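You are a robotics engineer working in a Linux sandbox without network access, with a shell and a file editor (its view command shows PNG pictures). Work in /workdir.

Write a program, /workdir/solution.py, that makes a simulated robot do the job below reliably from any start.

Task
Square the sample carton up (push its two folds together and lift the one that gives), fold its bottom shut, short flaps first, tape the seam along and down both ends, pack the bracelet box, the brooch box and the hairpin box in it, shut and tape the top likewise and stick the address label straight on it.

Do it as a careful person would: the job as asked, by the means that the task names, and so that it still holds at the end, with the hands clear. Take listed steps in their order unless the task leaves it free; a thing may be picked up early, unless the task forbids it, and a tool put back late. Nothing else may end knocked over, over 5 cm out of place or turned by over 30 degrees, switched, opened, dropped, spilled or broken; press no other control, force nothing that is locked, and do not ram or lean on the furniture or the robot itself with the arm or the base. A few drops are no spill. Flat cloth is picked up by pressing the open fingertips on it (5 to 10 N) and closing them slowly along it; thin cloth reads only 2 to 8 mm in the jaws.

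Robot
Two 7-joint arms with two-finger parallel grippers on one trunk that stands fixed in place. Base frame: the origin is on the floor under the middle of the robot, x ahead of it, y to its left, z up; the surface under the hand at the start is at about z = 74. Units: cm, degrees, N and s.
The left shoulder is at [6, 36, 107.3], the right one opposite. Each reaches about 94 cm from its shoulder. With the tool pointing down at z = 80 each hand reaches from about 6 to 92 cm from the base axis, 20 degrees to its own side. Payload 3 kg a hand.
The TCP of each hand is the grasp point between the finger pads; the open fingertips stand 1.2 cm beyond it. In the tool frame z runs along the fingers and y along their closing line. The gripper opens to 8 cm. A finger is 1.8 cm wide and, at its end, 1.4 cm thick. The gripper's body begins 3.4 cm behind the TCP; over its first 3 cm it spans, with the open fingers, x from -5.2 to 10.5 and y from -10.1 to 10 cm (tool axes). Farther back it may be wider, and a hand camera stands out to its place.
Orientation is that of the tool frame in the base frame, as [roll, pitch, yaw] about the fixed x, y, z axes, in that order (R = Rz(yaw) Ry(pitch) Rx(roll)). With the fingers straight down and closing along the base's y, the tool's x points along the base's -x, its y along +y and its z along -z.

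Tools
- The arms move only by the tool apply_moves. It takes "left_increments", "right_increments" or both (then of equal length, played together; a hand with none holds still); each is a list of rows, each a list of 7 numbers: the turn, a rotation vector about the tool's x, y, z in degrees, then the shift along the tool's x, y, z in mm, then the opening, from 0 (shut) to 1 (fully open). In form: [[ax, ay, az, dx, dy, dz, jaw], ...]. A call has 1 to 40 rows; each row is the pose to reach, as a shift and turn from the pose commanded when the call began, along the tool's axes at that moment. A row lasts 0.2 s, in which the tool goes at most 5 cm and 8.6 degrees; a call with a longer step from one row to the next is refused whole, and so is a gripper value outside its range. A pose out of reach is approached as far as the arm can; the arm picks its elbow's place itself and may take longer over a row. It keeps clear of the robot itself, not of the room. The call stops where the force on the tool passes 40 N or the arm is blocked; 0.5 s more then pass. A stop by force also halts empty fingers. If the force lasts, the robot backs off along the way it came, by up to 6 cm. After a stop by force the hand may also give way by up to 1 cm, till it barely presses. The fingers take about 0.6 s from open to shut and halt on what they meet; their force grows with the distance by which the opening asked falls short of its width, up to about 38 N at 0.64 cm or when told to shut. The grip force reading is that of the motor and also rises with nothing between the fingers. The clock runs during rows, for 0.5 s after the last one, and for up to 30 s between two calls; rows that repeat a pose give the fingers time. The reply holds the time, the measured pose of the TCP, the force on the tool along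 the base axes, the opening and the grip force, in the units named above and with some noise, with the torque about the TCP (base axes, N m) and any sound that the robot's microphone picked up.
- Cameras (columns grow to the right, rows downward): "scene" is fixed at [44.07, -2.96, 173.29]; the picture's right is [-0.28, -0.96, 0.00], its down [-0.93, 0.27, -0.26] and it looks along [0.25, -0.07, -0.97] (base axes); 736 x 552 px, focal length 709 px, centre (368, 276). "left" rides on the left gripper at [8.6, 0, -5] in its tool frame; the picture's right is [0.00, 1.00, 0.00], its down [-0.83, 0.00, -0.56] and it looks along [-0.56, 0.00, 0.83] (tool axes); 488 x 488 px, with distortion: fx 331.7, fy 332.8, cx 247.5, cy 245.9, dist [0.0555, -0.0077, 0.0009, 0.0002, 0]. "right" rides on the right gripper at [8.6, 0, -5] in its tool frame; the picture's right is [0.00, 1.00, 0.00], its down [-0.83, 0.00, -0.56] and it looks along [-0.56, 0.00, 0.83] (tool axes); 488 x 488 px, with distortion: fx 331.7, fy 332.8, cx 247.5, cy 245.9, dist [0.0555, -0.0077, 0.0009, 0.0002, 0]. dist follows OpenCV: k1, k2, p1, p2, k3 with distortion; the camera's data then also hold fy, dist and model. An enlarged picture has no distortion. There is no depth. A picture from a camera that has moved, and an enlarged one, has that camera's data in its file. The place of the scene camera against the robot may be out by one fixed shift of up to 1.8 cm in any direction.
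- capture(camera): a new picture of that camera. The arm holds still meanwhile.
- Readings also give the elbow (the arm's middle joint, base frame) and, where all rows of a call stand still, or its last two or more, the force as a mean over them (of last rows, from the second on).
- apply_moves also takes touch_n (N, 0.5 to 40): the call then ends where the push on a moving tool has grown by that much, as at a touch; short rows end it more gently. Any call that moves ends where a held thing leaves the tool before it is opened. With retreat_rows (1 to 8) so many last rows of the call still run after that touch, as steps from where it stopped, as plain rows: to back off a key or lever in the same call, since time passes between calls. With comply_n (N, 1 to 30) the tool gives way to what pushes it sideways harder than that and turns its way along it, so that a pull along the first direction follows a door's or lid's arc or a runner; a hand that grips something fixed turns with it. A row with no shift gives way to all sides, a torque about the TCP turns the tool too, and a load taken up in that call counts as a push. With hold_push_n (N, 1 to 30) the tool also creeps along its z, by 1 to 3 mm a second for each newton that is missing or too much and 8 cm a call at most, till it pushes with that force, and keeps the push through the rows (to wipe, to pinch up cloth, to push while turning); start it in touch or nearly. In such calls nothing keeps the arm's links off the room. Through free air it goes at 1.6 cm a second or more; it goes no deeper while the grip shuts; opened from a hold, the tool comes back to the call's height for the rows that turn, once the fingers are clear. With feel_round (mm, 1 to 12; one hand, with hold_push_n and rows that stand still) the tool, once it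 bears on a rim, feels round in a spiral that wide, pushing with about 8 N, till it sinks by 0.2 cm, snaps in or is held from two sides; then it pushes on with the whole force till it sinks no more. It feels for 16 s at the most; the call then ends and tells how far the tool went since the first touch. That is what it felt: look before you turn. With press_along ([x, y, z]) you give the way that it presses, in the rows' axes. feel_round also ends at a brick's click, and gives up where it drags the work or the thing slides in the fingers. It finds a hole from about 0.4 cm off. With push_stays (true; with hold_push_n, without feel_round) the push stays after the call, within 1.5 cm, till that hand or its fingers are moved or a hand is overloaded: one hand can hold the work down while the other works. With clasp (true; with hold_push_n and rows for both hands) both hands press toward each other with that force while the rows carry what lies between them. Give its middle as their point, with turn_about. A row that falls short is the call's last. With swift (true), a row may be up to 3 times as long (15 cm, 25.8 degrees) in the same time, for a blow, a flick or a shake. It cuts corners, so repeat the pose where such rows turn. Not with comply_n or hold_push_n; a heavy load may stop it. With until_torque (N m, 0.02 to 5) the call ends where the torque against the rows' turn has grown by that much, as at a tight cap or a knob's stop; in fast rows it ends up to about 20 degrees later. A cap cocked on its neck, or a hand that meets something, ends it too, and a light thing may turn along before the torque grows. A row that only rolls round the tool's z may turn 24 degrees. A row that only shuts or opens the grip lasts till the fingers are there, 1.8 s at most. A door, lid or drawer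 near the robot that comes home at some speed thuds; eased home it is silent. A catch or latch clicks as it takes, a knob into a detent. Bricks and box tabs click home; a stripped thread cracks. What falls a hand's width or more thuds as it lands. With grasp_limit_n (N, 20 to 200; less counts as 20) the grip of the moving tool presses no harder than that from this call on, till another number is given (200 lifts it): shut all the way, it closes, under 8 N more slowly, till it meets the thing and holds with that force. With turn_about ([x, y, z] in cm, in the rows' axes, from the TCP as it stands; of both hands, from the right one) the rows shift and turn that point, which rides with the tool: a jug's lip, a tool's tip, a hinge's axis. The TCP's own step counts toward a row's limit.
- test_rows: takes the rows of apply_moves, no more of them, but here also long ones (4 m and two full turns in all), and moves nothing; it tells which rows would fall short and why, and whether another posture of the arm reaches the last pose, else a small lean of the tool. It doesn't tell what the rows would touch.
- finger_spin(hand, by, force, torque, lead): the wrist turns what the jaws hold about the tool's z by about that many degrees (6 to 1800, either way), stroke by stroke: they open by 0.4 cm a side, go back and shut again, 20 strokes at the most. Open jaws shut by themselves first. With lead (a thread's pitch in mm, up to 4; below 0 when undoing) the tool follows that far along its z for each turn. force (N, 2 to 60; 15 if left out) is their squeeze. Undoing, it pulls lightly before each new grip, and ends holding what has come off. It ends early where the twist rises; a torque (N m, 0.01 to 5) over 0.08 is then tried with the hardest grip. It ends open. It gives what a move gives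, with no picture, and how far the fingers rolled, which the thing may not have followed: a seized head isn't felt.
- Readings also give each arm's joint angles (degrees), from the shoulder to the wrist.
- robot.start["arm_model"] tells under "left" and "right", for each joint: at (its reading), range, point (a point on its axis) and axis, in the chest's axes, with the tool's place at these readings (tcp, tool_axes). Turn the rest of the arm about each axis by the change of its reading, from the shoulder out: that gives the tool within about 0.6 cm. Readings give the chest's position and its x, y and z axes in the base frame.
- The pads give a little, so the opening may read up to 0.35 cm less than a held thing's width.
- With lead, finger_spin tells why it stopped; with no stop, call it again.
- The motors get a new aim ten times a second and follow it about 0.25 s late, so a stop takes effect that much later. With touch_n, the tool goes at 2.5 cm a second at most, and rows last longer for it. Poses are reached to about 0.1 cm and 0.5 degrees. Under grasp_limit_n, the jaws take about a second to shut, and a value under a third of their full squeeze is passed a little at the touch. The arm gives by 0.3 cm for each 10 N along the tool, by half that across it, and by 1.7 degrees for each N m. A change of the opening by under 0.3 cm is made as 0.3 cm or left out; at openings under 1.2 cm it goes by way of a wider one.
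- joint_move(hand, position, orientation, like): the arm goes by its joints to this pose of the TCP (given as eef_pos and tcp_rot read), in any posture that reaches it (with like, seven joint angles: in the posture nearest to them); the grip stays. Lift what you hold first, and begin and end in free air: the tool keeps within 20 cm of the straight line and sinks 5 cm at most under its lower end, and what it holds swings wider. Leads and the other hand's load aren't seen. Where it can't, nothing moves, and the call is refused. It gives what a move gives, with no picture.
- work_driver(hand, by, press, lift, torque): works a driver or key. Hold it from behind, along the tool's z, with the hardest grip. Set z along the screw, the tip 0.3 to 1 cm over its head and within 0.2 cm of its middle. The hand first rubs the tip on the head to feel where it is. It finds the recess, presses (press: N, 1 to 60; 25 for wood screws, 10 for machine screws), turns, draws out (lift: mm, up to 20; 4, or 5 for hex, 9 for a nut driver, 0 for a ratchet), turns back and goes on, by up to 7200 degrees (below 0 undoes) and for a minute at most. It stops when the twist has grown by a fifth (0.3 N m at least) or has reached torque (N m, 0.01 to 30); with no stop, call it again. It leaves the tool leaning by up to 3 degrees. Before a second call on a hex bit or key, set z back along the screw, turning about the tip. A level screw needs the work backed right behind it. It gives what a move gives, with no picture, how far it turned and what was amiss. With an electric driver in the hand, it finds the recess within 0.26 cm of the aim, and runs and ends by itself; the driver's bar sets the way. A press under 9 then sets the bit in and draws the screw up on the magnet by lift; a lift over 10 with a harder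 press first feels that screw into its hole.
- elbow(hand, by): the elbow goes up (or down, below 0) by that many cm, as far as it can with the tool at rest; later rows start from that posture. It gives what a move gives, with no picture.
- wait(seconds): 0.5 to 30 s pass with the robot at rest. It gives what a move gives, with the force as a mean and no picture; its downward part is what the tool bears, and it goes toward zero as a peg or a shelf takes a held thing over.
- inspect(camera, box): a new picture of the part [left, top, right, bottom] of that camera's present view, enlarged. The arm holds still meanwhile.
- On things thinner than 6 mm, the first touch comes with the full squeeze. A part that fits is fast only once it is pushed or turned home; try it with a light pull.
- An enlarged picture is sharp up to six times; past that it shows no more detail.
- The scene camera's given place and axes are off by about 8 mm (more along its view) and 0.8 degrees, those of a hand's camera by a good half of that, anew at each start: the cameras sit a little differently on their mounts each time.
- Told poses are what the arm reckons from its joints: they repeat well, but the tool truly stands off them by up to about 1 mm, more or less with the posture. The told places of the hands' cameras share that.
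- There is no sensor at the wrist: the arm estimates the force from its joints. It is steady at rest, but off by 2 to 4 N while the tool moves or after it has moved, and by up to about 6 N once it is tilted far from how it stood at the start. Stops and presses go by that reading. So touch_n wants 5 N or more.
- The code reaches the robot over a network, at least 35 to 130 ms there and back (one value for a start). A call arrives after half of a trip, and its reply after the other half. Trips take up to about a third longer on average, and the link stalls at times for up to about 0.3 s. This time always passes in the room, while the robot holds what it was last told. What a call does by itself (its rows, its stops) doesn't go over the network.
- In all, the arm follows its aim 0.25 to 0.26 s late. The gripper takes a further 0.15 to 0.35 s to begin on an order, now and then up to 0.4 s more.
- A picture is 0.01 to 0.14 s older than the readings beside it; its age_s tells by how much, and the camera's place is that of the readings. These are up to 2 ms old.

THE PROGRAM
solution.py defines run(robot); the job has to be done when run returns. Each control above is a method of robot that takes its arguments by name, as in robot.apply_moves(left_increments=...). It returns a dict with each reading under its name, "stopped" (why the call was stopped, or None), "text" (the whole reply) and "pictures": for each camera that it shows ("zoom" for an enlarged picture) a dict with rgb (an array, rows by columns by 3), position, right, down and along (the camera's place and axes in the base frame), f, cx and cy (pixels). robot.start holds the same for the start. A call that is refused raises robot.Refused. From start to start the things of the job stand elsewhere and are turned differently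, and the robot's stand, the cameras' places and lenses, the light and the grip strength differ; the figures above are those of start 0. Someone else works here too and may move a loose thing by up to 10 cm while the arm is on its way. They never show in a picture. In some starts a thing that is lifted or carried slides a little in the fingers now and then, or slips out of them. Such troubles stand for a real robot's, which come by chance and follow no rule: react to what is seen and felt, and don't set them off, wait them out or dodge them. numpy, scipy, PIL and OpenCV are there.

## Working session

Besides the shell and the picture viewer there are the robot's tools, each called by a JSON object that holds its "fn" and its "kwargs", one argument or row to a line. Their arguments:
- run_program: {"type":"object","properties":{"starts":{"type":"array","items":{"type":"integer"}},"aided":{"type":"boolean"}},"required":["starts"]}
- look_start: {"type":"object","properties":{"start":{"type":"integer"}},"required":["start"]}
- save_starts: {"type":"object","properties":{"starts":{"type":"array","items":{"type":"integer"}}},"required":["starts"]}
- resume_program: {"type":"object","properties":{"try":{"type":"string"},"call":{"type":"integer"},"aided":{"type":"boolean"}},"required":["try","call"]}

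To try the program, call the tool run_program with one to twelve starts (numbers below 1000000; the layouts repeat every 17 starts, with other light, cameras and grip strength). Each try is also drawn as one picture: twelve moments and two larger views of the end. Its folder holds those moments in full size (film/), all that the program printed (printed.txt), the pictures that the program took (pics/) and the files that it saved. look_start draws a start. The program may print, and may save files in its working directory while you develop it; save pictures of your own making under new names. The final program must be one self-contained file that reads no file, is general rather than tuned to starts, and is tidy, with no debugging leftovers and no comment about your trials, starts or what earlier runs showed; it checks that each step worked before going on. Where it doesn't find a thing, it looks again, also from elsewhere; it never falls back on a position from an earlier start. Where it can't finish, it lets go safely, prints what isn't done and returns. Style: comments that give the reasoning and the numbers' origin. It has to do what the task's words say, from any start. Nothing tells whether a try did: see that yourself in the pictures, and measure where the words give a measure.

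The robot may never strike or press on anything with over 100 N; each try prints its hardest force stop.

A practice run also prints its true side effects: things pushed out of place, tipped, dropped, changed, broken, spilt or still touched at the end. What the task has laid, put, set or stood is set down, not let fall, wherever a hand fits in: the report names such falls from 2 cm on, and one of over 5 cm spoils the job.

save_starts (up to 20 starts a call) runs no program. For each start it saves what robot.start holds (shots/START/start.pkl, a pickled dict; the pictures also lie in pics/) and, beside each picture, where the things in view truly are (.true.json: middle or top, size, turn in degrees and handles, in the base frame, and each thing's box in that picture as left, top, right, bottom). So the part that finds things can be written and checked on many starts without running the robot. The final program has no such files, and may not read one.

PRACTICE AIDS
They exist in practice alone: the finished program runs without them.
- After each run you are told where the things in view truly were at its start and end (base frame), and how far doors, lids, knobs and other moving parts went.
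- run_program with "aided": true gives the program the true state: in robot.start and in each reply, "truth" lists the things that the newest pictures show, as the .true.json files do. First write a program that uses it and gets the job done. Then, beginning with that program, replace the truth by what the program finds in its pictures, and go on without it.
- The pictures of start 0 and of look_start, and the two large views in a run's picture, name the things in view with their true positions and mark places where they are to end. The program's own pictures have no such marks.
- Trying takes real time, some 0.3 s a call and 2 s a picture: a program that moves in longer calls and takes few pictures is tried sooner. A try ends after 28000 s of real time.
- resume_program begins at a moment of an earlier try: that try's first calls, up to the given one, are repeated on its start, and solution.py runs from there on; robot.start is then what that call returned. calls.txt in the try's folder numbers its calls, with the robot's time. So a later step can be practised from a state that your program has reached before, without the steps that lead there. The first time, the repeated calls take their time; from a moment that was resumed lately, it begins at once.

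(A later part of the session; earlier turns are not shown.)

```bash
cd /workdir && sed -n 451,905p src/d_job.py
```

```text
    def crease_short_flaps(self):
        """Fold both short flaps so far past level that they rest there.

        A crease keeps about two thirds of the angle that it is held at for some seconds. Each hand
        straddles an end wall and closes its inner finger on it, with the flap in between. The top flaps
        come from farther back and lack the walls' friction, so they are pressed closer.
        """
        arms, k = self.arms, self.carton
        closest = 1.3 if k.stage == 'bottom up' else 1.0

        def both(inner, up, gap=OPEN):
            poses = {}
            for hand in ('right', 'left'):
                m = k.inward(hand)
                # The cameras are on the near side, turned outward a little to clear each other.
                camera = -k.n * cosd(12) - m * sind(12)
                poses[hand] = Pose(k.c + (inner - gap / 2 - 11) * m + (k.rim + up) * Z, tool(m, 8, camera), gap)
            return poses

        def follow(*points, **options):
            poses = [both(*point) for point in points]
            arms.move({hand: [pose[hand] for pose in poses] for hand in HANDS}, **options)
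        if min(k.flaps[side] for side in SHORT_FLAPS) < 40:
            arms.hop(both(-2.8, 4.2), k.rim + 20)
            follow((-0.5, 4.0), (1.4, 3.4), (2.4, 2.0), step=0.8)
        else:
            arms.hop(both(2.4, 6), k.rim + 20)
        follow((2.4, -2.2), step=0.8, settle=2)
        follow((1.3, -2.2, 3.2), (closest, -2.2, 2 * closest + 0.6), step=0.8, settle=6)
        arms.wait(8)
        follow((2.3, -2.2), step=1, settle=5)
        follow((2.3, 6), step=1, settle=3)
        self.carton = k.folded(left=100, right=100)
        self.view_carton(*SHORT_FLAPS)
        if min(self.carton.flaps[side] for side in SHORT_FLAPS) < 86:
            raise Snag('a short flap has sprung back')
        self.creased.add(k.stage)

    def spread_long_flaps(self):
        """Bend the long flaps outward, far past where they should rest, to make room for a hand."""
        arms = self.arms
        k = self.carton

        def both(angle, lean, inward=0, up=0):
            poses = {}
            for hand, side in (('right', 'near'), ('left', 'far')):
                m = k.inward(side)
                poses[hand] = tip_at(k.on_flap(side, angle, 5.5, 1) + (inward + 0.18) * m + up * Z, tool(m, lean, -m), 0.9, OPEN)
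            return poses
        arms.hop(both(0, 25, 2, 4), 107)
        way = [both(0, 25, 2)] + [both(*step) for step in (
            (0, 25), (-20, 25), (-40, 25), (-60, 15), (-80, 8), (-100, 0), (-115, 0), (-130, 0))]
        arms.move({hand: [poses[hand] for poses in way] for hand in HANDS}, step=0.8, settle=2)
        arms.move(both(-60, 0, 0, 4))
        self.carton = k.folded(near=-75, far=-75)
        self.view_carton(*LONG_FLAPS)

    @staticmethod
    def behind_flap(k, side, angle, along, out=4.8):
        """Open jaws on the outside of a long flap. They grip too well to slide, so they follow its arc."""
        m = k.inward(side)
        lean = float(np.interp(angle, (-30, 0, 90), (20, 25, 38)))
        R = tool(m, lean, -Z)
        if angle < -lean:       # the flap's edge lies on the fingers' sides
            point = k.on_flap(side, angle, FLAP, -1) + (FLAP - out) * R[:, 2]
        else:
            point = k.on_flap(side, angle, out, -1)
        return tip_at(point + along * k.a, R, float(np.interp(angle + lean, (70, 110), (-0.9, 0.9))), OPEN)

    def shut_long_flaps(self):
        """Shut both long flaps, one under each hand, then hold both down with the left hand alone."""
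        arms, k = self.arms, self.carton
        sides = {'right': 'near', 'left': 'far'}

        def both(angle):
            return {'right': self.behind_flap(k, 'near', angle, 5.5), 'left': self.behind_flap(k, 'far', angle, 0)}
        start = min(k.flaps[side] for side in LONG_FLAPS) - 5
        outside = {hand: pose + (-2.5 * k.inward(sides[hand])) for hand, pose in both(start).items()}
        arms.hop(outside, k.rim + 18)
        way = [both(angle) for angle in np.linspace(start, 90, math.ceil((90 - start) / 15) + 1)]
        # A short flap that stands too high would jam them, and would then have to be creased again.
        self.creased.discard(k.stage)
        arms.move({hand: [poses[hand] for poses in way] for hand in HANDS}, step=0.8, settle=2)
        self.creased.add(k.stage)
        self.carton = k.folded(near=40, far=40)
        arms.move({hand: pose + (-0.45 * Z) for hand, pose in both(90).items()}, step=0.3)
        arms.wait(8)

        # The left hand lets its flap rise and comes back from the left end, a finger on either side of the seam.
        def straddle(angle):
            return tip_at(k.on_flap('far', angle, 6, -1) - 8 * k.a - 1.7 * k.n, tool(k.a, 20, -k.a), 0.9, 3.4)
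        back = [both(angle)['left'] for angle in (75, 60, 45, 30, 15)]
        arms.go('left', back + [back[-1] + (6 * Z + k.n)], step=1.5)
        arms.hop({'left': straddle(10) + 3 * Z}, k.rim + 18)
        arms.go('left', [straddle(angle) for angle in (10, 25, 40, 55, 70, 80, 90)], step=0.8)
        arms.shift('left', -0.6 * Z, step=0.3, settle=2)
        arms.go('right', [arms.aim['right'] + 1.5 * Z, arms.aim['right'] + (8 * Z - 5 * k.n)])
        self.carton, self.next_carton = k.folded(near=90, far=90), self.carton
        self.view_carton(hands=['right'], apart=18)

    # ------------------------------------------------------------ the tape gun

    def gun_ready(self):
        """Whether the gun lies so that the right hand can take it for taping."""
        gun = self.gun
        return (gun_rest(gun) == 'plate down' and abs(gun.heading) < 40 and gun.p[0] > 40 and gun.p[1] < -44
                and self.arms.spare_reach('right', gun @ gun_grip()) > 0)

    def gun_in_place(self):
        return np.linalg.norm(self.gun.p - self.gun_home.p) < 2.5 and angle_between(self.gun.R, self.gun_home.R) < 10

    def grasp_handle(self, grip):
        """Look at the gun from above, again if it has moved, and shut the jaws on its handle."""
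        arms = self.arms
        for attempt in range(4):
            arms.go('right', arms.within_reach('right', self.gun @ grip + 11 * Z), settle=2)
            was, self.gun = self.gun, self.eyes.gun(self.eyes.look('right'), self.gun)
            pose = self.gun @ grip
            if np.linalg.norm(self.gun.p - was.p) < 1.5:
                arms.go('right', pose + 4.5 * Z)
                if not arms.go('right', pose + 1.1 * Z, step=0.5, touch_n=8):
                    break
        else:
            raise Snag("the fingers do not get down beside the gun's handle")
        arms.go('right', pose, step=0.3)
        arms.grip('right', 0, grasp_limit_n=200)
        if abs(arms.width('right') - 2.2) > 0.5:
            raise Snag("the gun's handle is not between the fingers")

    def take_gun(self):
        # Leaning 2 degrees more and 0.2 cm deeper than it will hold it, the hand presses on the handle's tail.
        grip = Pose(vec(5.3, 0, -0.15), tool(X, 29, X), 4.8)
        pose = self.gun @ grip
        # Elbow out and wrist turned over: from the usual posture the last joint would not go far enough.
        bearing = heading_of(pose.p - SHOULDER['right'])
        self.arms.hop({'right': pose + 18 * Z}, 104, {'right': [bearing - 50, 45, 38, 120, -90, 10, bearing - 120 - self.gun.heading]})
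        self.grasp_handle(grip)
        self.gun_home = self.gun_home or self.gun

    def gun_way(self, gun, grip):
        """The hand's way, in three legs, from just over a lying gun to upright beyond the carton's right end.

        The gun is heavy and might slip, so it stays 4.5 cm over the table, just enough to pass a gift box.
        It is drawn back from the leaflet before it swings round.
        """
        k, start = self.carton, (gun @ grip).p
        stations = [(*start[:2], gun.heading, 0), (min(start[0], 57), max(start[1], -68), gun.heading, 27),
                    (58, -52, k.heading - 45, 35), (*(k.c + 25 * k.a)[:2], k.heading - 90, 90)]

        def pose(x, y, heading, pitch):
            R = turned(Z, heading) @ turned(Y, pitch)
            return Pose(vec(x, y, TABLE + 4.5 + (R @ (grip.p - NOSE_TIP))[2]), R @ grip.R)
        return [[pose(*values) for values in np.linspace(a, b, 6)] for a, b in itertools.pairwise(stations)]

    def carry_gun(self, legs):
        for leg in legs:
            self.arms.lower_elbow('right', 112)
            self.arms.go('right', leg)

    def lay_gun(self, grip, legs):
        """Take the held gun along a way and lay it down where it was first taken from."""
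        arms, pose = self.arms, self.gun_home @ grip
        self.put_down = None
        self.carry_gun(legs)
        arms.go('right', pose + 1.5 * Z)
        arms.go('right', pose + (-1 * Z), step=0.3, touch_n=5)
        arms.grip('right', 4.8)
        arms.go('right', pose.opened(4.8) + 18 * Z, settle=2)
        self.gun = self.eyes.gun(self.eyes.look('right'), self.gun_home)

    def put_gun_back(self):
        self.arms.park('left')
        self.take_gun()
        self.arms.shift('right', 4.5 * Z, step=1.5)
        self.lay_gun(gun_grip(), [[self.gun_home @ gun_grip() + 4.5 * Z]])

    def right_gun(self):
        """Hang a fallen gun from the tail of its handle and lay it down again, plate down, where it can be taken."""
        arms, gun, blocks = self.arms, self.gun, self.solids(but='gun')
        u, flip = unit(level(gun.R[:, 0])), 1 if gun_rest(gun) == 'plate down' else -1
        # The camera's side and the lean toward the nose; at other leans the hand would meet the gun or the table.
        options = [(side, Pose(gun.place(TAIL), tool(u, lean, side * u), 4.8))
                   for side, leans in ((-flip, (10,)), (flip, (10,)), (-1, (-10, -25, 20)), (1, (25, 40))) for lean in leans]
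        side, pose = max(options, key=lambda option: min(self.room_for('right', option[1], blocks), 1.5))
        if self.room_for('right', pose, blocks) < 0.5:
            point = gun.place(ROLL) * (1, 1, 0) + (TABLE + 5.3) * Z
            toward = level(vec(58, -55, 0) - gun.place(TAIL))
            shift = unit(toward) * min(np.linalg.norm(toward), 14)
            self.nudge(point, shift, blocks)
            raise Snag('the tape gun had to be drawn nearer')
        arms.park('left')
        arms.hop({'right': pose + 14 * Z}, max(104, self.carton.height + 14))
        self.grasp_handle(gun.inverse() @ pose)
        length = NOSE_TIP[0] - TAIL[0] + 0.5
        ahead = direction(0 if side * flip < 0 else -20)       # so the last joint has room

        def rising(nose, toward, angle, lean, camera):
            """The hand holds the tail of a gun that stands on its nose, at this angle from the vertical."""
            back, up = length * sind(angle), length * cosd(angle) - NOSE_TIP[2] * sind(angle)
            return Pose(level(nose) - back * toward + (TABLE + up) * Z, tool(toward, lean, camera))
        # The nose stays on the table till the jaws' friction lifts it, some 20 degrees short of the vertical.
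        tail = arms.aim['right'].p
        arms.go('right', arms.column('right', Pose(tail, arms.aim['right'].R), tail[2] + 12)
                + arms.column('right', Pose(tail + 12 * Z, upright(side * u)), TABLE + length + 3), step=1.5)
        camera = side * flip * ahead
        nose = max((vec(76, y, 0) for y in (-58, -66, -50, -74)),
                   key=lambda nose: min(3, clearance(nose + TABLE * Z + spots(-14 * X, 34, 20), blocks)))
        hanging = spots(0 * X, 16, 16, 4) + length * Z
        arms.carry('right', rising(nose - 8 * ahead, ahead, 0, 0, camera) + 3 * Z, hanging, blocks)
        # Leaning the hand brings the nose ahead on whichever side it hung. On the arc that follows, the
        # nose comes down at the same spot whatever its angle.
        arms.go('right', [rising(nose, ahead, 0, 40, camera) + 2 * Z] + [
            rising(nose, ahead, angle, np.interp(angle, (45, 90), (40, 12)), camera) for angle in range(0, 91, 10)], step=1.5)
        arms.grip('right', 4.8)
        arms.go('right', arms.aim['right'] + (16 * Z + 8 * ahead), settle=2)
        self.gun = self.eyes.gun(self.eyes.look('right'), lying_at(
            nose - (length + TAIL[0]) * ahead + GUN_RESTS['plate down'][0].p, heading_of(ahead)))

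    # ------------------------------------------------------------ taping

    def check_tape(self):
        gaps = self.eyes.tape_gaps(self.view_carton(), self.carton)
        if not gaps:
            self.taped.add(self.carton.stage)
        return gaps

    def tape_seam(self):
        """Roll the tape up the right end wall, along the seam and down the left end wall, and cut it there."""
        if min(self.carton.flaps[side] for side in LONG_FLAPS) > 80 and not self.check_tape():
            return
        self.shut_long_flaps()
        arms, eyes, k = self.arms, self.eyes, self.carton
        top, grip = k.rim + 0.2, gun_grip()
        self.next_carton = k.folded(near=40, far=40)

        def roller(s, up, lean=0):
            """The roller's axle s along the way from the middle and `up` over the top; the gun leans forward."""
            R = turned(-k.n, lean) @ np.column_stack([-Z, k.a, -k.n])
            return Pose(k.c - s * k.a + (top + up) * Z - R @ ROLLER, R) @ grip

        def way_back():
            """Clear of the carton, over its top if need be, and home by the legs that the gun has come."""
            held = arms.aim['right'] @ grip.inverse()
            legs = [leg[::-1] for leg in self.gun_way(self.gun_home, grip)[::-1]]
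            s = (k.c - held.place(ROLLER)) @ k.a
            if held.p[1] < -44:
                return legs[2 if held.heading > -45 else 1:]
            if s < -11:
                return [[roller(-19, -3)]] + legs
            return [[roller(s + 3, 3.5, 30), roller(0, 3.5), roller(-19, 3.5)]] + legs
        self.take_gun()
        self.put_down = lambda: self.lay_gun(grip, way_back())
        arms.shift('right', 4.5 * Z, step=1.5)
        self.carry_gun(self.gun_way(self.gun, grip))
        arms.go('right', roller(-16, 0.8), settle=3)
        facing, own = eyes.look(*HANDS)
        turn = eyes.gun_turn(facing, own.tool)
        grip = gun_grip(eyes.gun_slide(own, turn), turn)
        arms.go('right', roller(-15, -5.3, -10))
        # The axle is 12.55 from the middle when the roller touches an end wall; the rest is pressure. Sideways
        # the gun yields in the jaws at about 5 N, so the way leads ever deeper to keep that force up.
        arms.go('right', [roller(-13.2, -5.3, -10), roller(-11.1, -5.3, -10)], step=0.4, settle=2)
        arms.go('right', roller(-10.4, -0.7, -10), step=0.4, settle=1)
        # The roller would catch on the flaps' edge: it passes 0.5 cm over it and then comes down.
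        arms.go('right', [roller(-12.2, -0.3, -5), roller(-12.2, 0.8), roller(-11.6, 1.8), roller(-10.6, 1.8)], step=0.4)
        arms.go('right', roller(-10.6, 1.0), step=0.3, settle=2)
        arms.go('right', roller(-2, 1.0), step=0.7)

        # The tape now holds the flaps. The left hand clears the way and steadies the carton from the far side.
        hold = Pose(k.c - 2 * k.a + 6.3 * k.n + (top + 1.5) * Z, tool(-k.n, 35, -Z), 4.8)
        arms.go('left', [arms.aim['left'] + 6 * Z, replace(arms.aim['left'], p=k.c - 16 * k.a + 14 * k.n + (top + 12) * Z)])
        arms.swing('left', hold + (6 * Z + 3 * k.n), [-20, 60, 50, 80, 20, 90, -110])
        arms.go('left', hold + 1 * Z)
        arms.go('left', hold + (-1 * Z), step=0.4, settle=2)
        grip = gun_grip(eyes.gun_slide(*eyes.look('right'), turn), turn)
        # The blade trails the roller: the gun leans forward to keep it off the wall, and back again to cut.
        # Leaning, it yields in the jaws, so the roller goes well past the edge before it comes down.
        arms.go('right', [roller(3, 1, 20), roller(9, 1, 50)], step=1, turn=3)
        arms.go('right', [roller(11.5, 1, 55), roller(13.4, 0.8, 62), roller(13.2, -0.6, 66), roller(11.6, -0.8, 66),
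                          roller(11.2, -2, 66), roller(11, -5, 66)], step=0.4, turn=2, settle=2)
        arms.go('right', [roller(11.4, -5, 54), roller(11.5, -5, 46), roller(11.9, -5, 30)], step=0.5, turn=2, settle=2)
        arms.go('right', roller(15, -5, 30), step=0.5)
        arms.shift('left', 8 * Z + 3 * k.n)
        self.lay_gun(grip, way_back())
        gaps = self.check_tape()
        if gaps:
            raise Snag('there is no tape ' + ' or '.join(gaps))

    def turn_over(self):
        """Clamp the end walls between the open hands and roll the carton over about its seam."""
        arms, k = self.arms, self.carton
        held = 84.5         # a little below the weight's middle, clear of the walls' lower edge
        stood = TABLE + k.rim + CARD - held

        def both(c, z, roll, pitch, off=0):
            poses = {}
            for hand in ('right', 'left'):
                m, edge = k.inward(hand), 0.9 * np.sign(pitch)
                R = tool(m, 90 - pitch, Z)
                # 0.5 cm inside the wall's face gives a clamping force of about 12 N.
                p = (0.5 - 11.36 - off) * m + edge * Z - R @ vec(edge, 0, TIP)
                poses[hand] = Pose(c + z * Z, turned(k.a, roll)) @ Pose(p, R, OPEN)
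            return poses
        arms.hop(both(k.c, held, 0, 26, 5), 106, {'right': [9, 46, -8, 94, 56, 88, 32], 'left': [16, 24, 16, 136, 144, 41, 8]})
        arms.move(both(k.c, held, 0, 26), step=0.5, settle=2)
        to = self.work_place
        turned_over = Carton(to, k.heading, 'upright', 180 - k.skew)
        self.next_carton, self.put_down = turned_over, functools.partial(self.lower, *HANDS)
        way = [both(k.c, held + 4, 0, 20)] + [both(to, 94, roll, 0) for roll in (0, 60, 120, 180)] + [both(to, stood + 3, 180, -40)]
        arms.move({hand: [poses[hand] for poses in way] for hand in HANDS}, step=2, turn=6)
        arms.move(both(to, stood - 0.3, 180, -40), step=0.15, touch_n=6)
        self.put_down = None
        arms.move({hand: arms.aim[hand] + (-3 * k.inward(hand)) for hand in HANDS}, step=0.7)
        self.carton = turned_over
        self.view_carton()

    # ------------------------------------------------------------ label

    def label_grip(self):
        # Any flatter than 50 degrees from the vertical, the hand's body would meet the table.
        R = tool(X, 50, Y)
        return self.label @ Pose(vec(1.6 - LABEL[0] / 2, 0, 0.3) - TIP * R[:, 2], R, 3.6)

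    def room_at_label(self, shift=0 * X):
        """What the shut carton, so shifted, leaves of the room that the hand needs before the label."""
        k, pose = self.carton, self.label_grip()
        hand = np.vstack([self.arms.outline('left', pose + back * self.label.R[:, 0]) for back in (0, -3, -6)])
        return clearance(hand, [(lying_at(k.c + shift + (TABLE + 5) * Z, k.heading), vec(LONG, WIDE, WALL) + CARD)])

    def make_room_at_label(self):
        """Slide the shut carton aside by as little as will do."""
        self.view_carton()
        k, others = self.carton, self.solids()[:3]

        def merit(shift):
            outline = lying_at(k.c + shift + TABLE * Z, k.heading).place(spots(0 * X, LONG, WIDE))
            return min(self.room_at_label(shift), self.eyes.margin(outline).min() + 2, clearance(outline, others), 3)
        shift = max((d * direction(heading) for d in range(3, 22, 2) for heading in range(-180, -44, 15)), key=merit)
        self.nudge(k.c + (k.rim + CARD / 2) * Z, shift, others, OPEN)
        self.carton = replace(k, c=k.c + shift)
        self.view_carton()

    def stick_label(self):
        """Peel the label off by its overhang and lay it, far end first, along the top's far flap."""
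        arms = self.arms
        arms.park('right')
        pose, u = self.label_grip(), self.label.R[:, 0]
        arms.hop({'left': pose + (9 * Z - 6 * u)}, 102, {'left': [-heading_of(pose.p - SHOULDER['left']) - 40, 58, 48, 95, -125, 35, 12]})
        for attempt in range(3):
            was, self.label = self.label, self.eyes.label(self.eyes.look('left'), self.label)
            pose, u = self.label_grip(), self.label.R[:, 0]
            if self.room_at_label() < 0.5:
                return
            if np.linalg.norm(self.label.p - was.p) < 1.5:
                break
            arms.go('left', pose + (9 * Z - 6 * u), settle=2)
        arms.go('left', pose + (1 * Z - 4 * u))
        arms.go('left', pose, step=1)
        arms.grip('left', 0)
        arms.go('left', [pose.opened(0) + rise for rise in (2 * Z, 5 * Z + u, 9 * Z + 2 * u, 15 * Z + 2 * u)], step=1)
        self.view_carton(hands=['right'], apart=22)
        k = self.carton
        top = k.rim + CARD / 2

        def lay(along, up, gap=0):
            return Pose(k.c + WIDE / 4 * k.n + along * k.a + (top + up) * Z, tool(k.a, 50, k.n), gap)

        def dab(along, up, lean):
            return tip_at(k.c + WIDE / 4 * k.n + along * k.a + (top + up) * Z, tool(-k.a, lean, k.a), 0.9 * (lean > 0), 3.2)
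        # Its free end hangs 7.2 cm ahead of the TCP and 8.6 cm below it.
        arms.go('left', lay(-1.7, 13))
        arms.go('left', [lay(-1.7, 8.8), lay(-2, 8.2), lay(-3.2, 6), lay(-4.4, 4), lay(-5, 2.6)], step=0.7)
        # The glue holds the lower finger too: the right hand pins the label while the left one pulls away.
        arms.go('right', [dab(8, 8, 20), dab(4, 1, 20)])
        arms.go('right', dab(4, -0.4, 20), step=0.4, settle=2)
        arms.grip('left', 1)
        arms.go('left', [lay(-6.5, 2.8, 1), lay(-8.5, 3.5, 1), lay(-12, 8, 1), lay(-14, 14, 1)], step=0.5)
        arms.park('left')
        for along in (4.6, 2.3, 0, -2.3, -4.6):
            arms.go('right', [arms.aim['right'] + 2 * Z, dab(along, 1.5, 0)])
            arms.go('right', dab(along, -0.3, 0), step=0.5, settle=3)
        self.eyes.stuck_label(self.view_carton(), lying_at(k.c + WIDE / 4 * k.n + top * Z, k.heading))
        self.labelled = True

    # ------------------------------------------------------------ all of it

    def next_step(self):
        """What the state of the things calls for."""
        k = self.carton
        if self.gun_home and not self.gun_in_place():
            if not self.gun_ready():
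                return self.right_gun
            if 'upright' in self.taped:
                return self.put_gun_back
        if k.stage != 'upright' and self.boxes_in_the_way():
            return self.clear_workplace
        if k.stage == 'lying':
            return self.drag_flat if not self.lies_in_place(2.5, 7) else self.open_tube if k.skew < 10 else self.stand_tube
        if k.stage in self.taped:
            if k.stage == 'bottom up':
                return self.turn_over
            return None if self.labelled else self.stick_label if self.room_at_label() > 0.5 else self.make_room_at_label
        if k.skew < 80:
            return self.square_up
        if k.stage == 'upright' and self.boxes:
            return self.spread_long_flaps if max(k.flaps[side] for side in LONG_FLAPS) > -50 else self.pack
        return self.tape_seam if k.stage in self.creased else self.crease_short_flaps

    def let_go(self):
        """Set down what is held, open the jaws, and draw the hands back and up."""
        arms = self.arms
        put_down, self.put_down = self.put_down, None
        if put_down and not arms.dropped:
            with contextlib.suppress(*self.troubles):
                put_down()
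        arms.dropped = False
        for hand in HANDS:
            with contextlib.suppress(*self.troubles):
                arms.grip(hand, min(OPEN, arms.width(hand) + 2), grasp_limit_n=200)
                if arms.aim[hand].p[2] < 104:
                    arms.shift(hand, -4 * arms.aim[hand].R[:, 2], step=1)
                    arms.rise(108, hand)

    def left_undone(self):
        parts = {'shutting and taping the bottom': 'bottom up' in self.taped,
                 **{f'packing the {name} box': name in self.packed for name in BOXES},
                 'shutting and taping the top': 'upright' in self.taped, 'sticking the label on': self.labelled}
        return [part for part, done in parts.items() if not done]

    def do(self, step):
        step()

    def work(self):
        """Work through the steps; after a setback let go, look round and go on from what is seen."""
        for setbacks in range(10):
            try:
                self.take_stock(setbacks)
                for _ in range(30):
                    step = self.next_step()
                    if not step:
                        return
                    self.do(step)
            except self.troubles as trouble:
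                print('Setback:', trouble)
                self.let_go()


def run(robot):
    job = Job(robot)
    job.work()
    with contextlib.suppress(*job.troubles):
        job.arms.park(*HANDS)
    undone = job.left_undone()
    print('Not done: ' + ', '.join(undone) + '.' if undone else 'The carton is packed, taped and labelled.')
```

```bash
cd /workdir && cat dev.py drops.py solution.py; for f in tools/full.sh tools/res.sh tools/drop.sh tools/bad.sh tools/story.sh tools/last.sh; do echo "--- $f"; cat $f; done; ls tools; nproc
```

```text
"""dev driver: logging, comparison with truth, dumps, resume"""
import sys, pickle, os, traceback, time, builtins
sys.path.insert(0,'/workdir')
src=''.join(open(f'/workdir/src/{f}').read() for f in sorted(os.listdir('/workdir/src')) if f.endswith('.py'))
if not os.path.exists('/workdir/prog.py') or open('/workdir/prog.py').read()!=src: open('/workdir/prog.py','w').write(src)
import prog as P
from prog import *
np.set_printoptions(precision=2, suppress=True, linewidth=150)
class D: q=['right']; live=False; n=0; truth={}; seen={}; step=''; last=None
def log(*a):
    if D.live:
        with open('log.txt','a') as f: builtins.print(*a, file=f)
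def fmt(v,n=1): return '['+' '.join(f'{x:.{n}f}' for x in v)+']'
WATCH=('blue tape gun','label feeder','bracelet box','brooch box','hairpin box','sample carton')
def note(rep):
    for t in rep.get('truth') or []:
        k=t['name'].replace('sample carton ',''); old=D.truth.get(k)
        if k in WATCH and old and np.linalg.norm(np.subtract(t['centre'],old['centre']))>1.5: log(f"#  moved {k} {fmt(old['centre'])} y{old['yaw']:.0f} (#{D.seen[k]}) -> {fmt(t['centre'])} y{t['yaw']:.0f} t{t['tilt']}")
        D.truth[k]=t; D.seen[k]=D.n
_call=P.Arms.call
def call(self,control,**kw):
    D.n+=1
    try: rep=_call(self,control,**kw)
    except self.robot.Refused as e: log(f'#{D.n} REFUSED {control}',e); D.n-=1; raise
    if control in ('apply_moves','joint_move','wait','elbow'):
        hs=[h for h in HANDS if h+'_increments' in kw or kw.get('hand')==h] or HANDS
        o=''
        for h in hs:
            o+=f" {h[0].upper()}{fmt(self.pose(h).p)} F{fmt(self.force(h),0)} w{self.width(h):.1f}"+(f"/{rep[h+'_grip_force']:.0f}" if rep[h+'_grip_force']>3 else '')
            q=np.array(rep[h+'_joint angles']); lo=np.array([-164,-99,-164,6,-164,-33,-209]); hi=np.array([164,99,164,174,164,179,119])
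            if control in ('joint_move','elbow') or np.minimum(q-lo,hi-q).min()<8 or (D.q and h in D.q): o+=' q'+fmt(q,0)+f" el{rep[h+'_elbow'][2]:.0f}"
        extra=[l[:170] for l in rep['text'].split('\n') if not l.startswith(('left_','right_','clock','chest','left joints','right joints','stop','truth'))]
        log(f"#{D.n} {control[0]}{o}",(rep['stopped'] or '')[8:110],*extra)
    note(rep)
    return rep
P.Arms.call=call
def fresh(k): return D.seen.get(k,-9)>=D.n-3
def tpose(t,off=0): return lying_at(t['centre'],t['yaw']+off)
def true_box(name,guess=None): return tpose(D.truth[name+' box'],90)
def true_gun():
    t=D.truth['blue tape gun']; h,c=vec(*t['handles'][0]),vec(*t['centre']); yaw=t['yaw']; best=None
    for pitch in range(-60,61):
        for sg in (1,-1):
            cr=cosd(t['tilt'])/cosd(pitch)
            if abs(cr)>1.002: continue
            R=turned(Z,yaw)@turned(Y,pitch)@turned(X,sg*math.degrees(math.acos(np.clip(cr,-1,1)))); e=np.linalg.norm(h+R@vec(9.3,1.7,0)-c)
            if best is None or e<best[0]: best=e,R
    return Pose(h,best[1])
def rpy(g): return fmt(Rotation.from_matrix(g.R).as_euler('xyz',degrees=True),0)
def true_held(tl):
    t=D.truth['blue tape gun']; h,c=tl.inverse().place([t['handles'][0],t['centre']]); u=unit((c-h)*(1,0,1)); v=-Y
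    return Pose((h+c-9.3*u)/2*(1,0,1),np.column_stack([u,v,np.cross(u,v)])).inverse()
def true_label(): return tpose(D.truth['address label'],90)
def true_carton(g):
    t=D.truth['sample carton']; a=direction(t['yaw']); n=np.cross(Z,a)
    sk=[(D.seen[k],v(D.truth[k]['now'])) for k,v in (('left wall',lambda x:x),('right wall',lambda x:x),('back wall',lambda x:180-x)) if k in D.truth]
    sk=max(sk)[1] if sk else 2
    c=level(t['centre'])
    if g.stage=='lying': return replace(g,c=c+7.5*cosd(sk)*a,heading=t['yaw'],skew=sk)
    w='bottom' if g.stage=='bottom up' else 'top'
    names=dict(left='left',right='right',near='front',far='back') if w=='bottom' else dict(left='left',right='right',near='back',far='front')
    fl={s:(D.truth[f'{k} {w} flap']['now'] if fresh(f'{k} {w} flap') else g.flaps[s]) for s,k in names.items()}
    if w=='bottom': c=c+7.5*direction(t['yaw']+sk)+0.18*n
    else: sk=180-sk; c=c-7.5*direction(t['yaw']+sk)-0.18*n
    return replace(g,c=c,heading=t['yaw'],skew=sk,flaps=fl)
def show(k): return f"{k.stage[:3]} {fmt(k.c[:2])} h{k.heading:.1f} sk{k.skew:.0f} "+' '.join(f'{s[0]}{v:.0f}' for s,v in k.flaps.items() if k.stage!='lying')
def dump(kind,views,**kw):
    if not D.live: return
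    ps=[]
    for v in views:
        d=dict(v.data); d['png']=cv2.imencode('.png',d.pop('rgb'))[1]; d.pop('truth',None); ps.append(d)
    os.makedirs('looks',exist_ok=True)
    pickle.dump(dict(kind=kind,step=D.step,pictures=ps,truth={k:v for k,v in D.truth.items() if fresh(k)},**kw),open(f'looks/{D.n:04d}_{kind}.pkl','wb'))
_vi=P.View.__init__
def vi(self,picture,hand,tl,cam): _vi(self,picture,hand,tl,cam); self.data={**picture,'hand':hand,'tool':(tl.p,tl.R,tl.gap)}
P.View.__init__=vi
_acc=P.Eyes.accept
def acc(self,what,found,*a): D.last=found; return _acc(self,what,found,*a)
P.Eyes.accept=acc
def tell(what,p,truth,key,period=360,more=''):
    o=f'e{D.last.edges:.2f} c{D.last.colour:.2f}'; bad=False
    try:
        t=truth(); t=lying_at(t.c,t.heading) if isinstance(t,Carton) else t
        d=(t.R.T@(p.p-t.p))[:2]; a=wrap(p.heading-t.heading,period); bad=fresh(key) and (np.abs(d).max()>0.6 or abs(a)>2.5)
        o=f"err{fmt(d)} {a:.1f} "+o+('' if fresh(key) else ' stale')+(f" tilt{D.truth[key]['tilt']}" if D.truth[key]['tilt'] not in(0,90,180) else '')
    except KeyError: pass
    log('!!' if bad else '  ',what,o,more)
def guarded(f):
    def g(self,*a,**k):
        try: return f(self,*a,**k)
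        except Snag as e: log('!! unseen',e,f'e{D.last.edges:.2f} c{D.last.colour:.2f} #{D.n}' if D.last else ''); raise
    return g
def T(f):
    try: return f()
    except KeyError: return None
class Eyes2(P.Eyes):
    def calibrate(self,views):
        dump('survey',views); pickle.dump(D.truth,open('looks/survey_truth.pk','wb')); super().calibrate(views); pickle.dump(self.cameras,open('cameras.pk','wb'))
    @guarded
    def gun(self,views,guess=None,fallen=False):
        t=T(true_gun); dump('gun' if guess else 'stock',views,guess=guess,true=t)
        if fallen and t: log('   true gun',fmt(t.p),rpy(t),'' if fresh('blue tape gun') else 'stale')
        r=super().gun(views,guess,fallen); tell(f'gun {fmt(r.p[:2])} {rpy(r)}',r,true_gun,'blue tape gun'); return r
    @guarded
    def label(self,views,guess=None):
        if guess: dump('label',views,guess=guess,true=T(true_label))
        r=super().label(views,guess); tell(f'label {fmt(r.p[:2])} {r.heading:.0f}',r,true_label,'address label'); return r
    @guarded
    def box(self,name,views,guess=None,*a):
        if guess: dump('box',views,guess=guess,true=T(lambda:true_box(name)),name=name)
        r=super().box(name,views,guess,*a); tell(f'{name} {fmt(r.p[:2])} {r.heading:.0f}',r,lambda:true_box(name),name+' box',180); return r
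    @guarded
    def lying_carton(self,views,skew):
        r=super().lying_carton(views,skew); tell('carton '+show(r),lying_at(r.c,r.heading),lambda:true_carton(r),'sample carton'); return r
    @guarded
    def carton(self,views,guess,loose=()):
        t=T(lambda:true_carton(guess)); dump('carton',views,guess=guess,true=t,loose=loose); r=super().carton(views,guess,loose)
        tell('carton '+show(r),lying_at(r.c,r.heading),lambda:true_carton(r),'sample carton',more='true '+' '.join(f"{(t.skew if n=='skew' else t.flaps[n]):.0f}" for n in loose) if t and loose else ''); return r
    @guarded
    def gun_turn(self,view,hand):
        dump('gunturn',[view],hand=hand,true=T(lambda:true_held(hand))); r=super().gun_turn(view,hand); log(f'   gun turn {r:.1f} e{D.last.edges:.2f}'); return r
    @guarded
    def gun_slide(self,view,turn):
        t=T(lambda:true_held(view.tool)); dump('gunslide',[view],true=t,turn=turn); s=super().gun_slide(view,turn); r=gun_grip(s,turn); sl=lambda g: math.degrees(math.asin(g.R[0,2]))
        if t: e=t.place(r.inverse().place(ROLLER))-ROLLER
        log('!!' if t and (abs(e[0])>.3 or abs(e[2])>.7) else '  ',f'gun slide {s:.2f} e{D.last.edges:.2f}',round(sl(r),1),*(['true',fmt(t.p,2),round(sl(t),1),'roller err',fmt(e)] if t else [])); return s
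    @guarded
    def stuck_label(self,views,guess):
        dump('stuck',views,guess=guess); r=super().stuck_label(views,guess); q=guess.inverse()@r
        tell(f'stuck {fmt(q.p[:2])} {q.heading:.1f}',r,true_label,'address label',180); return r
class Halt(Exception): pass
class Job2(P.Job):
    count=0; until=None; most=99
    def do(self,step):
        pickle.dump(dict(n=D.n,truth=D.truth,seen=D.seen,aim=self.arms.aim,job={k:v for k,v in self.__dict__.items() if k not in('arms','eyes','troubles','until','most') and not callable(v)},eyes={k:v for k,v in self.eyes.__dict__.items() if k!='arms'}),open(f'state{self.count}.pk','wb'))
        D.step=step.__name__
        if self.until and D.step==self.until[0]:
            self.until[1]-=1
            if self.until[1]<=0: raise Halt()
        log(f'STEP {self.count} {D.step} call {D.n}'); self.count+=1
        step()
    def take_stock(self,setbacks):
        if D.resumed: D.resumed=False; return
        D.step='stock'; super().take_stock(setbacks)
    def let_go(self):
        e=sys.exc_info()[1]; tb=[f for f in traceback.extract_tb(e.__traceback__) if f.filename.endswith('prog.py')]
        log(f'!! SETBACK #{D.n}',str(e)[:140],' '.join(f'{f.name}:{f.lineno}' for f in tb[1:3]))
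        self.most-=1
        if self.most<0: raise Halt()
        super().let_go()
    def check_packed(self,name,views):
        dump('packed',views,name=name,carton=self.carton); k=self.carton
        if name+' box' in D.truth:
            t=D.truth[name+' box']; d=vec(*t['centre'])-k.c
            log('   packed',name,round(d@k.a,1),round(d@k.n,1),t['centre'][2],round(wrap(t['yaw']+90-k.heading,180)),t['tilt'])
        super().check_packed(name,views)
def drive(robot,state=None,first=0,until=None,most=3,patch=None):
    D.live=True; D.n=0; D.truth={}; D.seen={}; D.resumed=bool(state); D.last=None
    job=Job2(robot); job.eyes=Eyes2(job.arms); job.most=most
    if until: n,_,c=until.partition(':'); job.until=[n,int(c or 1)]
    if state:
        s=pickle.load(open(f'/workdir/runs/{state}/state{first}.pk','rb')); D.n=s['n']; D.truth=s['truth']; D.seen=s['seen']
        job.__dict__.update(s['job']); job.eyes.__dict__.update(s['eyes']); job.arms.aim=s['aim']; pickle.dump(job.eyes.cameras,open('cameras.pk','wb')); open('parent','w').write(state)
    note(robot.start)
    if patch: patch(job)
    try:
        job.work(); job.arms.park(*HANDS); log('DONE',D.n,job.left_undone())
    except Halt: log('HALT',D.n)
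    except Exception as e: log('!! CRASH',repr(e)[:200],''.join(traceback.format_tb(e.__traceback__)[-3:]))
"""dev: drop the gun on purpose to practise the recovery"""
import dev
from prog import *
from dev import log,fmt,D,Halt
def patch(plan):
    def p(job):
        D.q=[]; todo=list(plan)
        def drop_test():
            what=todo.pop(0); arms=job.arms; k=job.carton; grip=gun_grip(); top=k.rim+0.2
            def roller(s,up,lean=0):
                R = turned(-k.n, lean) @ np.column_stack([-Z, k.a, -k.n]); return Pose(k.c - s * k.a + (top + up) * Z - R @ ROLLER, R) @ grip
            arms.park('left'); job.take_gun(); arms.shift('right',4.5*Z); legs=job.gun_way(job.gun,grip)
            if len(what)==2: job.carry_gun(legs[:what[0]]+[legs[what[0]][:what[1]]])
            else:
                job.carry_gun(legs); w=[roller(-16,2.5)]
                if what[0]>-11: w+=[roller(min(what[0],3),2.5,min(what[2],20))]
                if what[0]>11: w+=[roller(14,2.5,55)]
                arms.go('right',w+[roller(*what)],settle=2)
            log('!! DROP',what); arms.call('apply_moves',right_increments=[[0,0,0,0,0,0,0.4]]*6); arms.aim['right']=arms.pose('right'); raise Snag('dropped')
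        def nxt():
            if not job.gun_ready(): return job.right_gun
            if not todo: raise Halt()
            return drop_test
        job.next_step=nxt; work=job.work
        def w():
            for i in range(3): work()
        job.work=w
        lg=job.let_go
        def let_go():
            import sys
            if 'dropped' in str(sys.exc_info()[1]): job.most+=1
            lg()
        job.let_go=let_go
    return p
import sys; sys.path.insert(0,'/workdir')
import dev,drops
def run(robot): dev.drive(robot,state='079_start39',first=8,most=1,patch=drops.patch([(1,4),(2,6),(-12.7,-4,-10),(2,3),(-12.7,-1,-10),(-5,1.3,0),(6,1.3,35),(12.7,-3,66)]))
--- tools/full.sh
#!/bin/bash
# full.sh [until[:n]] [most setbacks]
printf "import sys; sys.path.insert(0,'/workdir')\nimport dev\ndef run(robot): dev.drive(robot,until='$1',most=${2:-3})\n" > /workdir/solution.py
cd /workdir; python3 -c "import dev"
--- tools/res.sh
#!/bin/bash
# res.sh run step [until] [most]: write a resuming solution.py and tell the call
r=$(basename $(ls -d /workdir/runs/$1 | tail -1))
printf "import sys; sys.path.insert(0,'/workdir')\nimport dev\ndef run(robot): dev.drive(robot,state='$r',first=$2,until='$3',most=${4:-1})\n" > /workdir/solution.py
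echo $r $(python3 -c "
import sys,pickle; sys.path.insert(0,'/workdir'); import dev
print(pickle.load(open('/workdir/runs/$r/state$2.pk','rb'))['n'])")
--- tools/drop.sh
#!/bin/bash
r=$(basename $(ls -d /workdir/runs/$1* | tail -1))
printf "import sys; sys.path.insert(0,'/workdir')\nimport dev,drops\ndef run(robot): dev.drive(robot,state='$r',first=$2,most=${4:-0},patch=drops.patch($3))\n" > /workdir/solution.py
echo $r $(python3 -c "
import sys,pickle; sys.path.insert(0,'/workdir'); import dev
print(pickle.load(open('/workdir/runs/$r/state$2.pk','rb'))['n'])")
--- tools/bad.sh
#!/bin/bash
# bad.sh run_glob: only the troubles
for r in $(ls -d /workdir/runs/$1* | sort -V); do echo "== $(basename $r) $(grep -c ^STEP $r/log.txt) steps; $(grep ^STEP $r/log.txt | tail -1); $(tail -1 $r/log.txt | cut -c1-80)"; grep -E "^!!|passed its limit" $r/log.txt | cut -c1-${2:-170} | head -${3:-12}; done
--- tools/story.sh
#!/bin/bash
r=$(ls -d /workdir/runs/${1}* | sort -V | tail -1); basename $r; grep -E "^(!!|STEP|HALT|DONE|   true gun|   gun \[|#[0-9]+ REF)" $r/log.txt | grep -v "SETBACK.*dropped" | cut -c1-${3:-130} | head -${2:-70}
--- tools/last.sh
#!/bin/bash
# last.sh from_call [n lines] [cols]
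r=$(ls -d /workdir/runs/* | sort -V | tail -1); basename $r
grep -v "^#  moved" $r/log.txt | sed -n "/^#$1 /,\$p" | sed 's/; the commanded pose.*//; s/the force on the tool changed by as much as was asked/TOUCH/' | cut -c1-${3:-150} | head -${2:-70}
bad.sh
brief.sh
drop.sh
dry.py
ed.py
ends.py
full.sh
gunk.py
gunk2.py
gunk3.py
gunk4.py
gunrect.py
k.py
labk.py
last.sh
lay2.py
layouts.py
log.sh
look.py
montage.py
nulltest.py
pics.py
res.sh
sheet.py
story.sh
t_looks.py
t_survey.py
vis.py
2
```

```bash
cd /workdir && python3 -c "import dev" && cp prog.py solution.py
```

```text
(no output)
```

{"fn": "run_program", "kwargs": {
  "starts": [52]
}}

```text
start 52: the program ran to its end; ended at 1158 s after 508 calls; force stops 0; side effects: none; picture: runs/083_start52/film.png
truly, at the start (base frame, cm): bracelet box middle [63.6, -7.4, 75.6], turned 43.0 degrees; sample carton inside top [56.8, -27.4, 81.8], turned -172.0 degrees; brooch box middle [49.9, 20.5, 75.8], turned -126.0 degrees; hairpin box middle [48.9, 7.1, 75.5], turned 39.0 degrees; address label middle [79.3, 2.9, 81.5], turned -65.0 degrees; sample carton back bottom flap middle [41.3, -25.0, 75.1], turned to 0.0 degrees (shut 90.0, open 0.0); sample carton back wall middle [42.5, -33.6, 75.1], turned to 178.0 degrees (shut 90.0, open 0.0); sample carton front bottom flap middle [56.2, -23.0, 74.2], turned to 0.0 degrees (shut 90.0, open 0.0); sample carton left bottom flap middle [59.7, -22.9, 74.8], turned to 0.0 degrees (shut 90.0, open 0.0); sample carton left wall middle [60.8, -31.1, 74.8], turned to 2.0 degrees (shut 90.0, open 0.0); sample carton back top flap middle [43.7, -42.1, 75.1], turned to 0.0 degrees (shut 90.0, open 0.0); label feeder middle [81.7, 3.9, 77.7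], turned -65.0 degrees; sample carton right top flap middle [40.1, -42.2, 74.4], turned to -0.0 degrees (shut 90.0, open 0.0); sample carton front top flap middle [58.5, -40.1, 74.2], turned to 0.0 degrees (shut 90.0, open 0.0); sample carton left top flap middle [61.9, -39.3, 74.8], turned to 0.0 degrees (shut 90.0, open 0.0)
truly, at the end (base frame, cm): sample carton middle [53.5, -9.5, 79.0], turned -59.0 degrees; address label middle [50.4, -11.5, 84.0], turned -150.0 degrees; sample carton right top flap middle [50.8, -20.1, 83.1], turned to 94.5 degrees (shut 90.0, open 0.0); sample carton right wall middle [52.8, -23.3, 79.0], turned to 87.4 degrees (shut 90.0, open 0.0); sample carton back top flap middle [44.0, -15.9, 83.8], turned to 90.3 degrees (shut 90.0, open 0.0); sample carton back wall middle [40.7, -17.9, 79.0], turned to 92.6 degrees (shut 90.0, open 0.0); sample carton front top flap middle [50.3, -11.4, 83.8], turned to 90.4 degrees (shut 90.0, open 0.0); blue tape gun middle [63.9, -63.3, 76.9], turned -9.0 degrees
truly, parts that move: sample carton back bottom flap turns from 90 (shut) to 0 (open) degrees: 0 at the start, -7.2 to 90.5 on the way, 90 at the end; sample carton back wall turns from 90 (shut) to 0 (open) degrees: 178 at the start, 73 to 178 on the way, 92.6 at the end; sample carton front bottom flap turns from 90 (shut) to 0 (open) degrees: 0 at the start, -0.3 to 90.4 on the way, 90 at the end; sample carton left bottom flap turns from 90 (shut) to 0 (open) degrees: 0 at the start, 0 to 144.5 on the way, 89.7 at the end; sample carton left wall turns from 90 (shut) to 0 (open) degrees: 2 at the start, 2 to 107 on the way, 87.4 at the end; sample carton back top flap turns from 90 (shut) to 0 (open) degrees: 0 at the start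, -144.5 to 90.4 on the way, 90.3 at the end; sample carton right top flap turns from 90 (shut) to 0 (open) degrees: -0 at the start, -0 to 155.3 on the way, 94.5 at the end; sample carton front top flap turns from 90 (shut) to 0 (open) degrees: 0 at the start, -142.1 to 90.4 on the way, 90.4 at the end
Setback: stopped in row 1 (right hand): the held thing left the tool; the commanded pose is now the measured one
The carton is packed, taped and labelled.
```

View /workdir/runs/083_start52/film.png

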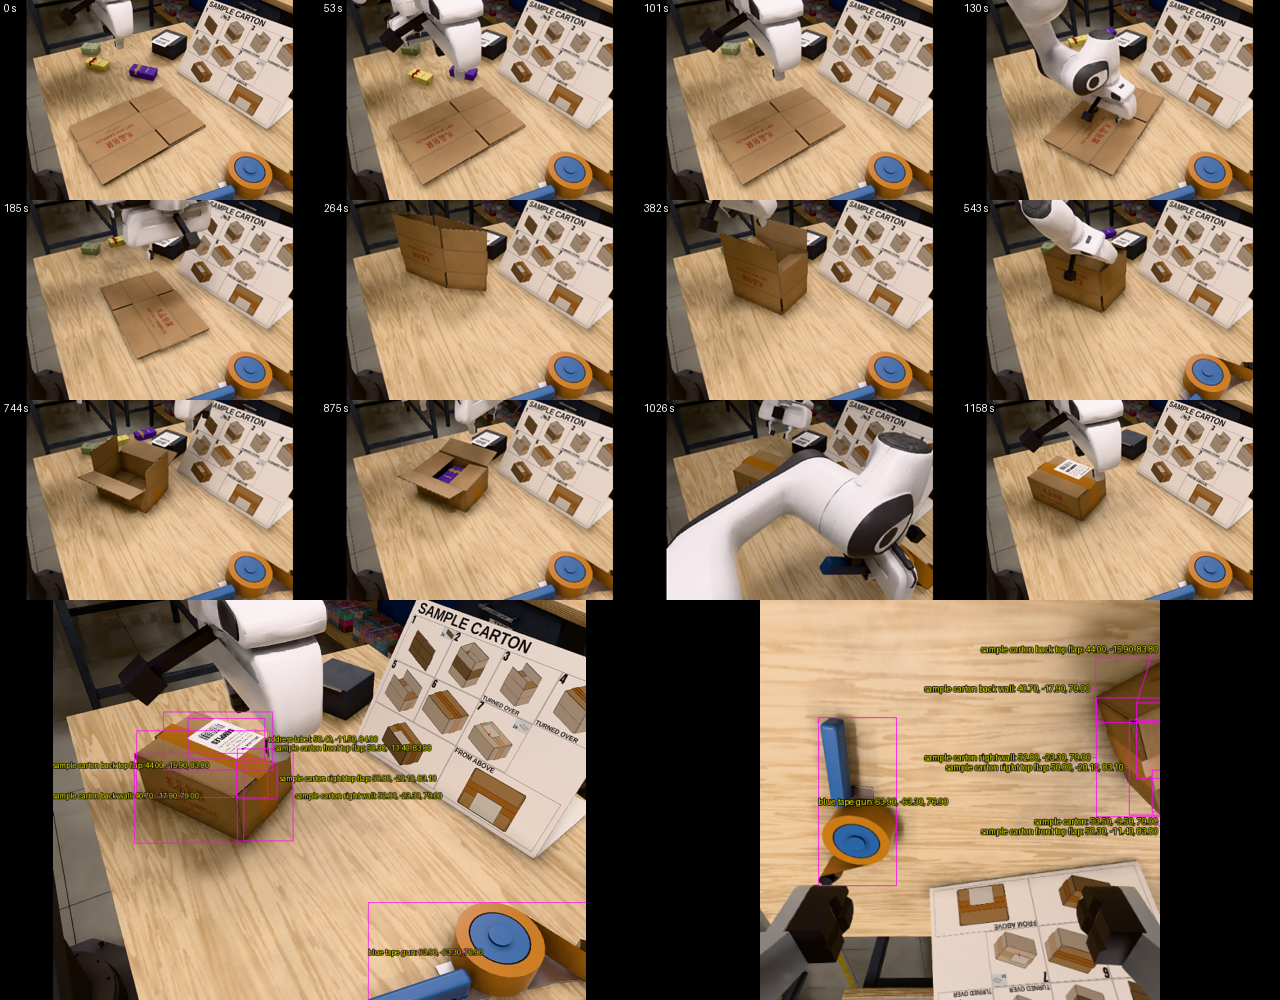

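```bash
cd /workdir && cat tools/look.py tools/vis.py | head -70; ls runs/082_start39/looks | tail -12; tools/story.sh 082 | tail -22; python3 tools/look.py 082 0348 10 0.7
```

```text
"""look.py run pattern [n last] [scale]: show dumps"""
import sys; sys.path.insert(0,'/workdir/tools')
from vis import *
run=os.path.basename(sorted(glob.glob(f'/workdir/runs/{sys.argv[1]}*'))[-1]); e,_=eyes_for(run); ims=[]
for f in sorted(glob.glob(f'/workdir/runs/{run}/looks/*{sys.argv[2]}*.pkl'))[-int(sys.argv[3]) if len(sys.argv)>3 else -1:]:
    d=load(f,e); print(f[-18:]); ims+=[v.rgb*1.3 for v in d['views']]
sheet(ims,min(len(ims),4 if len(ims)<9 else 5),scale=float(sys.argv[4]) if len(sys.argv)>4 else 1)
import sys,os,pickle,glob,time; sys.path.insert(0,'/workdir')
import dev
from prog import *
import prog as P
from builtins import print
fmt=dev.fmt
def load(f,eyes):
    d=pickle.load(open(f,'rb')); vs=[]
    for p in d['pictures']:
        p['rgb']=cv2.imdecode(p['png'],1); vs.append(P.View(p,p['hand'],Pose(*p['tool']),eyes.cameras[p['hand']]))
    d['views']=vs; return d
ALIAS={'069_start4':'067_start4','070_start4':'067_start4','073_start4':'067_start4'}
def eyes_for(run,fresh=False):
    run=ALIAS.get(run,run)
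    while os.path.exists(f'/workdir/runs/{run}/parent'): run=open(f'/workdir/runs/{run}/parent').read()
    e=P.Eyes(None); f=f'/workdir/runs/{run}/cameras.pk'
    d=load(glob.glob(f'/workdir/runs/{run}/looks/*_survey.pkl')[0],e)
    if os.path.exists(f) and not fresh: [e.cameras[h].__dict__.update(c.__dict__) for h,c in pickle.load(open(f,'rb')).items()]
    else: e.calibrate(d['views']); pickle.dump(e.cameras,open(f,'wb'))
    e.find_table(d['views']); return e,d
def sheet(ims,cols,name='m1',scale=1):
    ims=[np.clip(i,0,255).astype(np.uint8) for i in ims]; h=max(i.shape[0] for i in ims); w=max(i.shape[1] for i in ims)
    ims=[cv2.copyMakeBorder(i,0,h-i.shape[0],0,w-i.shape[1],cv2.BORDER_CONSTANT) for i in ims]
    while len(ims)%cols: ims.append(ims[0]*0)
    m=np.vstack([np.hstack(ims[i:i+cols]) for i in range(0,len(ims),cols)])
    cv2.imwrite(f'/workdir/view/{name}.jpg',cv2.resize(m,None,fx=scale,fy=scale,interpolation=cv2.INTER_AREA)[...,::-1],[1,90])

def draw(v,shape,colour=(0,255,255),im=None,s=2):
    im=cv2.resize(np.clip(v.rgb*1.2,0,255).astype(np.uint8),None,fx=s,fy=s,interpolation=cv2.INTER_CUBIC) if im is None else im
    a,b=shape.strokes(); ok=~shape.hides((a+b)/2,v.pose.p)
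    for p in v.project((a+b)[ok]/2): cv2.circle(im,tuple(np.round(((p+.5)*s-.5)*8).astype(int).clip(-99999,99999).tolist()),10,colour,-1,cv2.LINE_AA,3)
    return im
0249_gun.pkl
0287_carton.pkl
0287_stock.pkl
0292_gun.pkl
0303_gun.pkl
0308_gun.pkl
0348_stock.pkl
0373_stock.pkl
082_start39
STEP 8 drop_test call 244
   gun [56.1 -53.1] [0 0 -8] err[-0.1 0.1] -0.2 e0.80 c0.88 
!! DROP (1, 4)
   true gun [48.5 -45.2 76.9] [0 0 -56] 
   gun [48.6 -45.2] [0 0 -56] err[0.0 0.1] -0.5 e0.17 c0.38 
STEP 9 right_gun call 287
   gun [48.5 -45.3] [0 0 -56] err[0.1 -0.1] -0.4 e0.67 c1.00 
   gun [52.3 -58.1] [0 0 0] err[0.1 -0.0] 0.1 e0.75 c0.88 
STEP 10 drop_test call 303
   gun [52.2 -58.1] [0 0 0] err[0.0 0.0] 0.3 e0.79 c0.96 
!! DROP (2, 6)
   true gun [76.2 -44.2 77.2] [90 0 124] 
!! unseen the tape gun is not to be seen e0.18 c0.90 #348
!! SETBACK #348 the tape gun is not to be seen take_stock:964 gun:851
   true gun [76.2 -44.2 77.2] [90 0 124] 
!! unseen the tape gun is not to be seen e0.14 c0.76 #373
!! SETBACK #373 the tape gun is not to be seen take_stock:964 gun:851
HALT 373
oks/0348_stock.pkl
```

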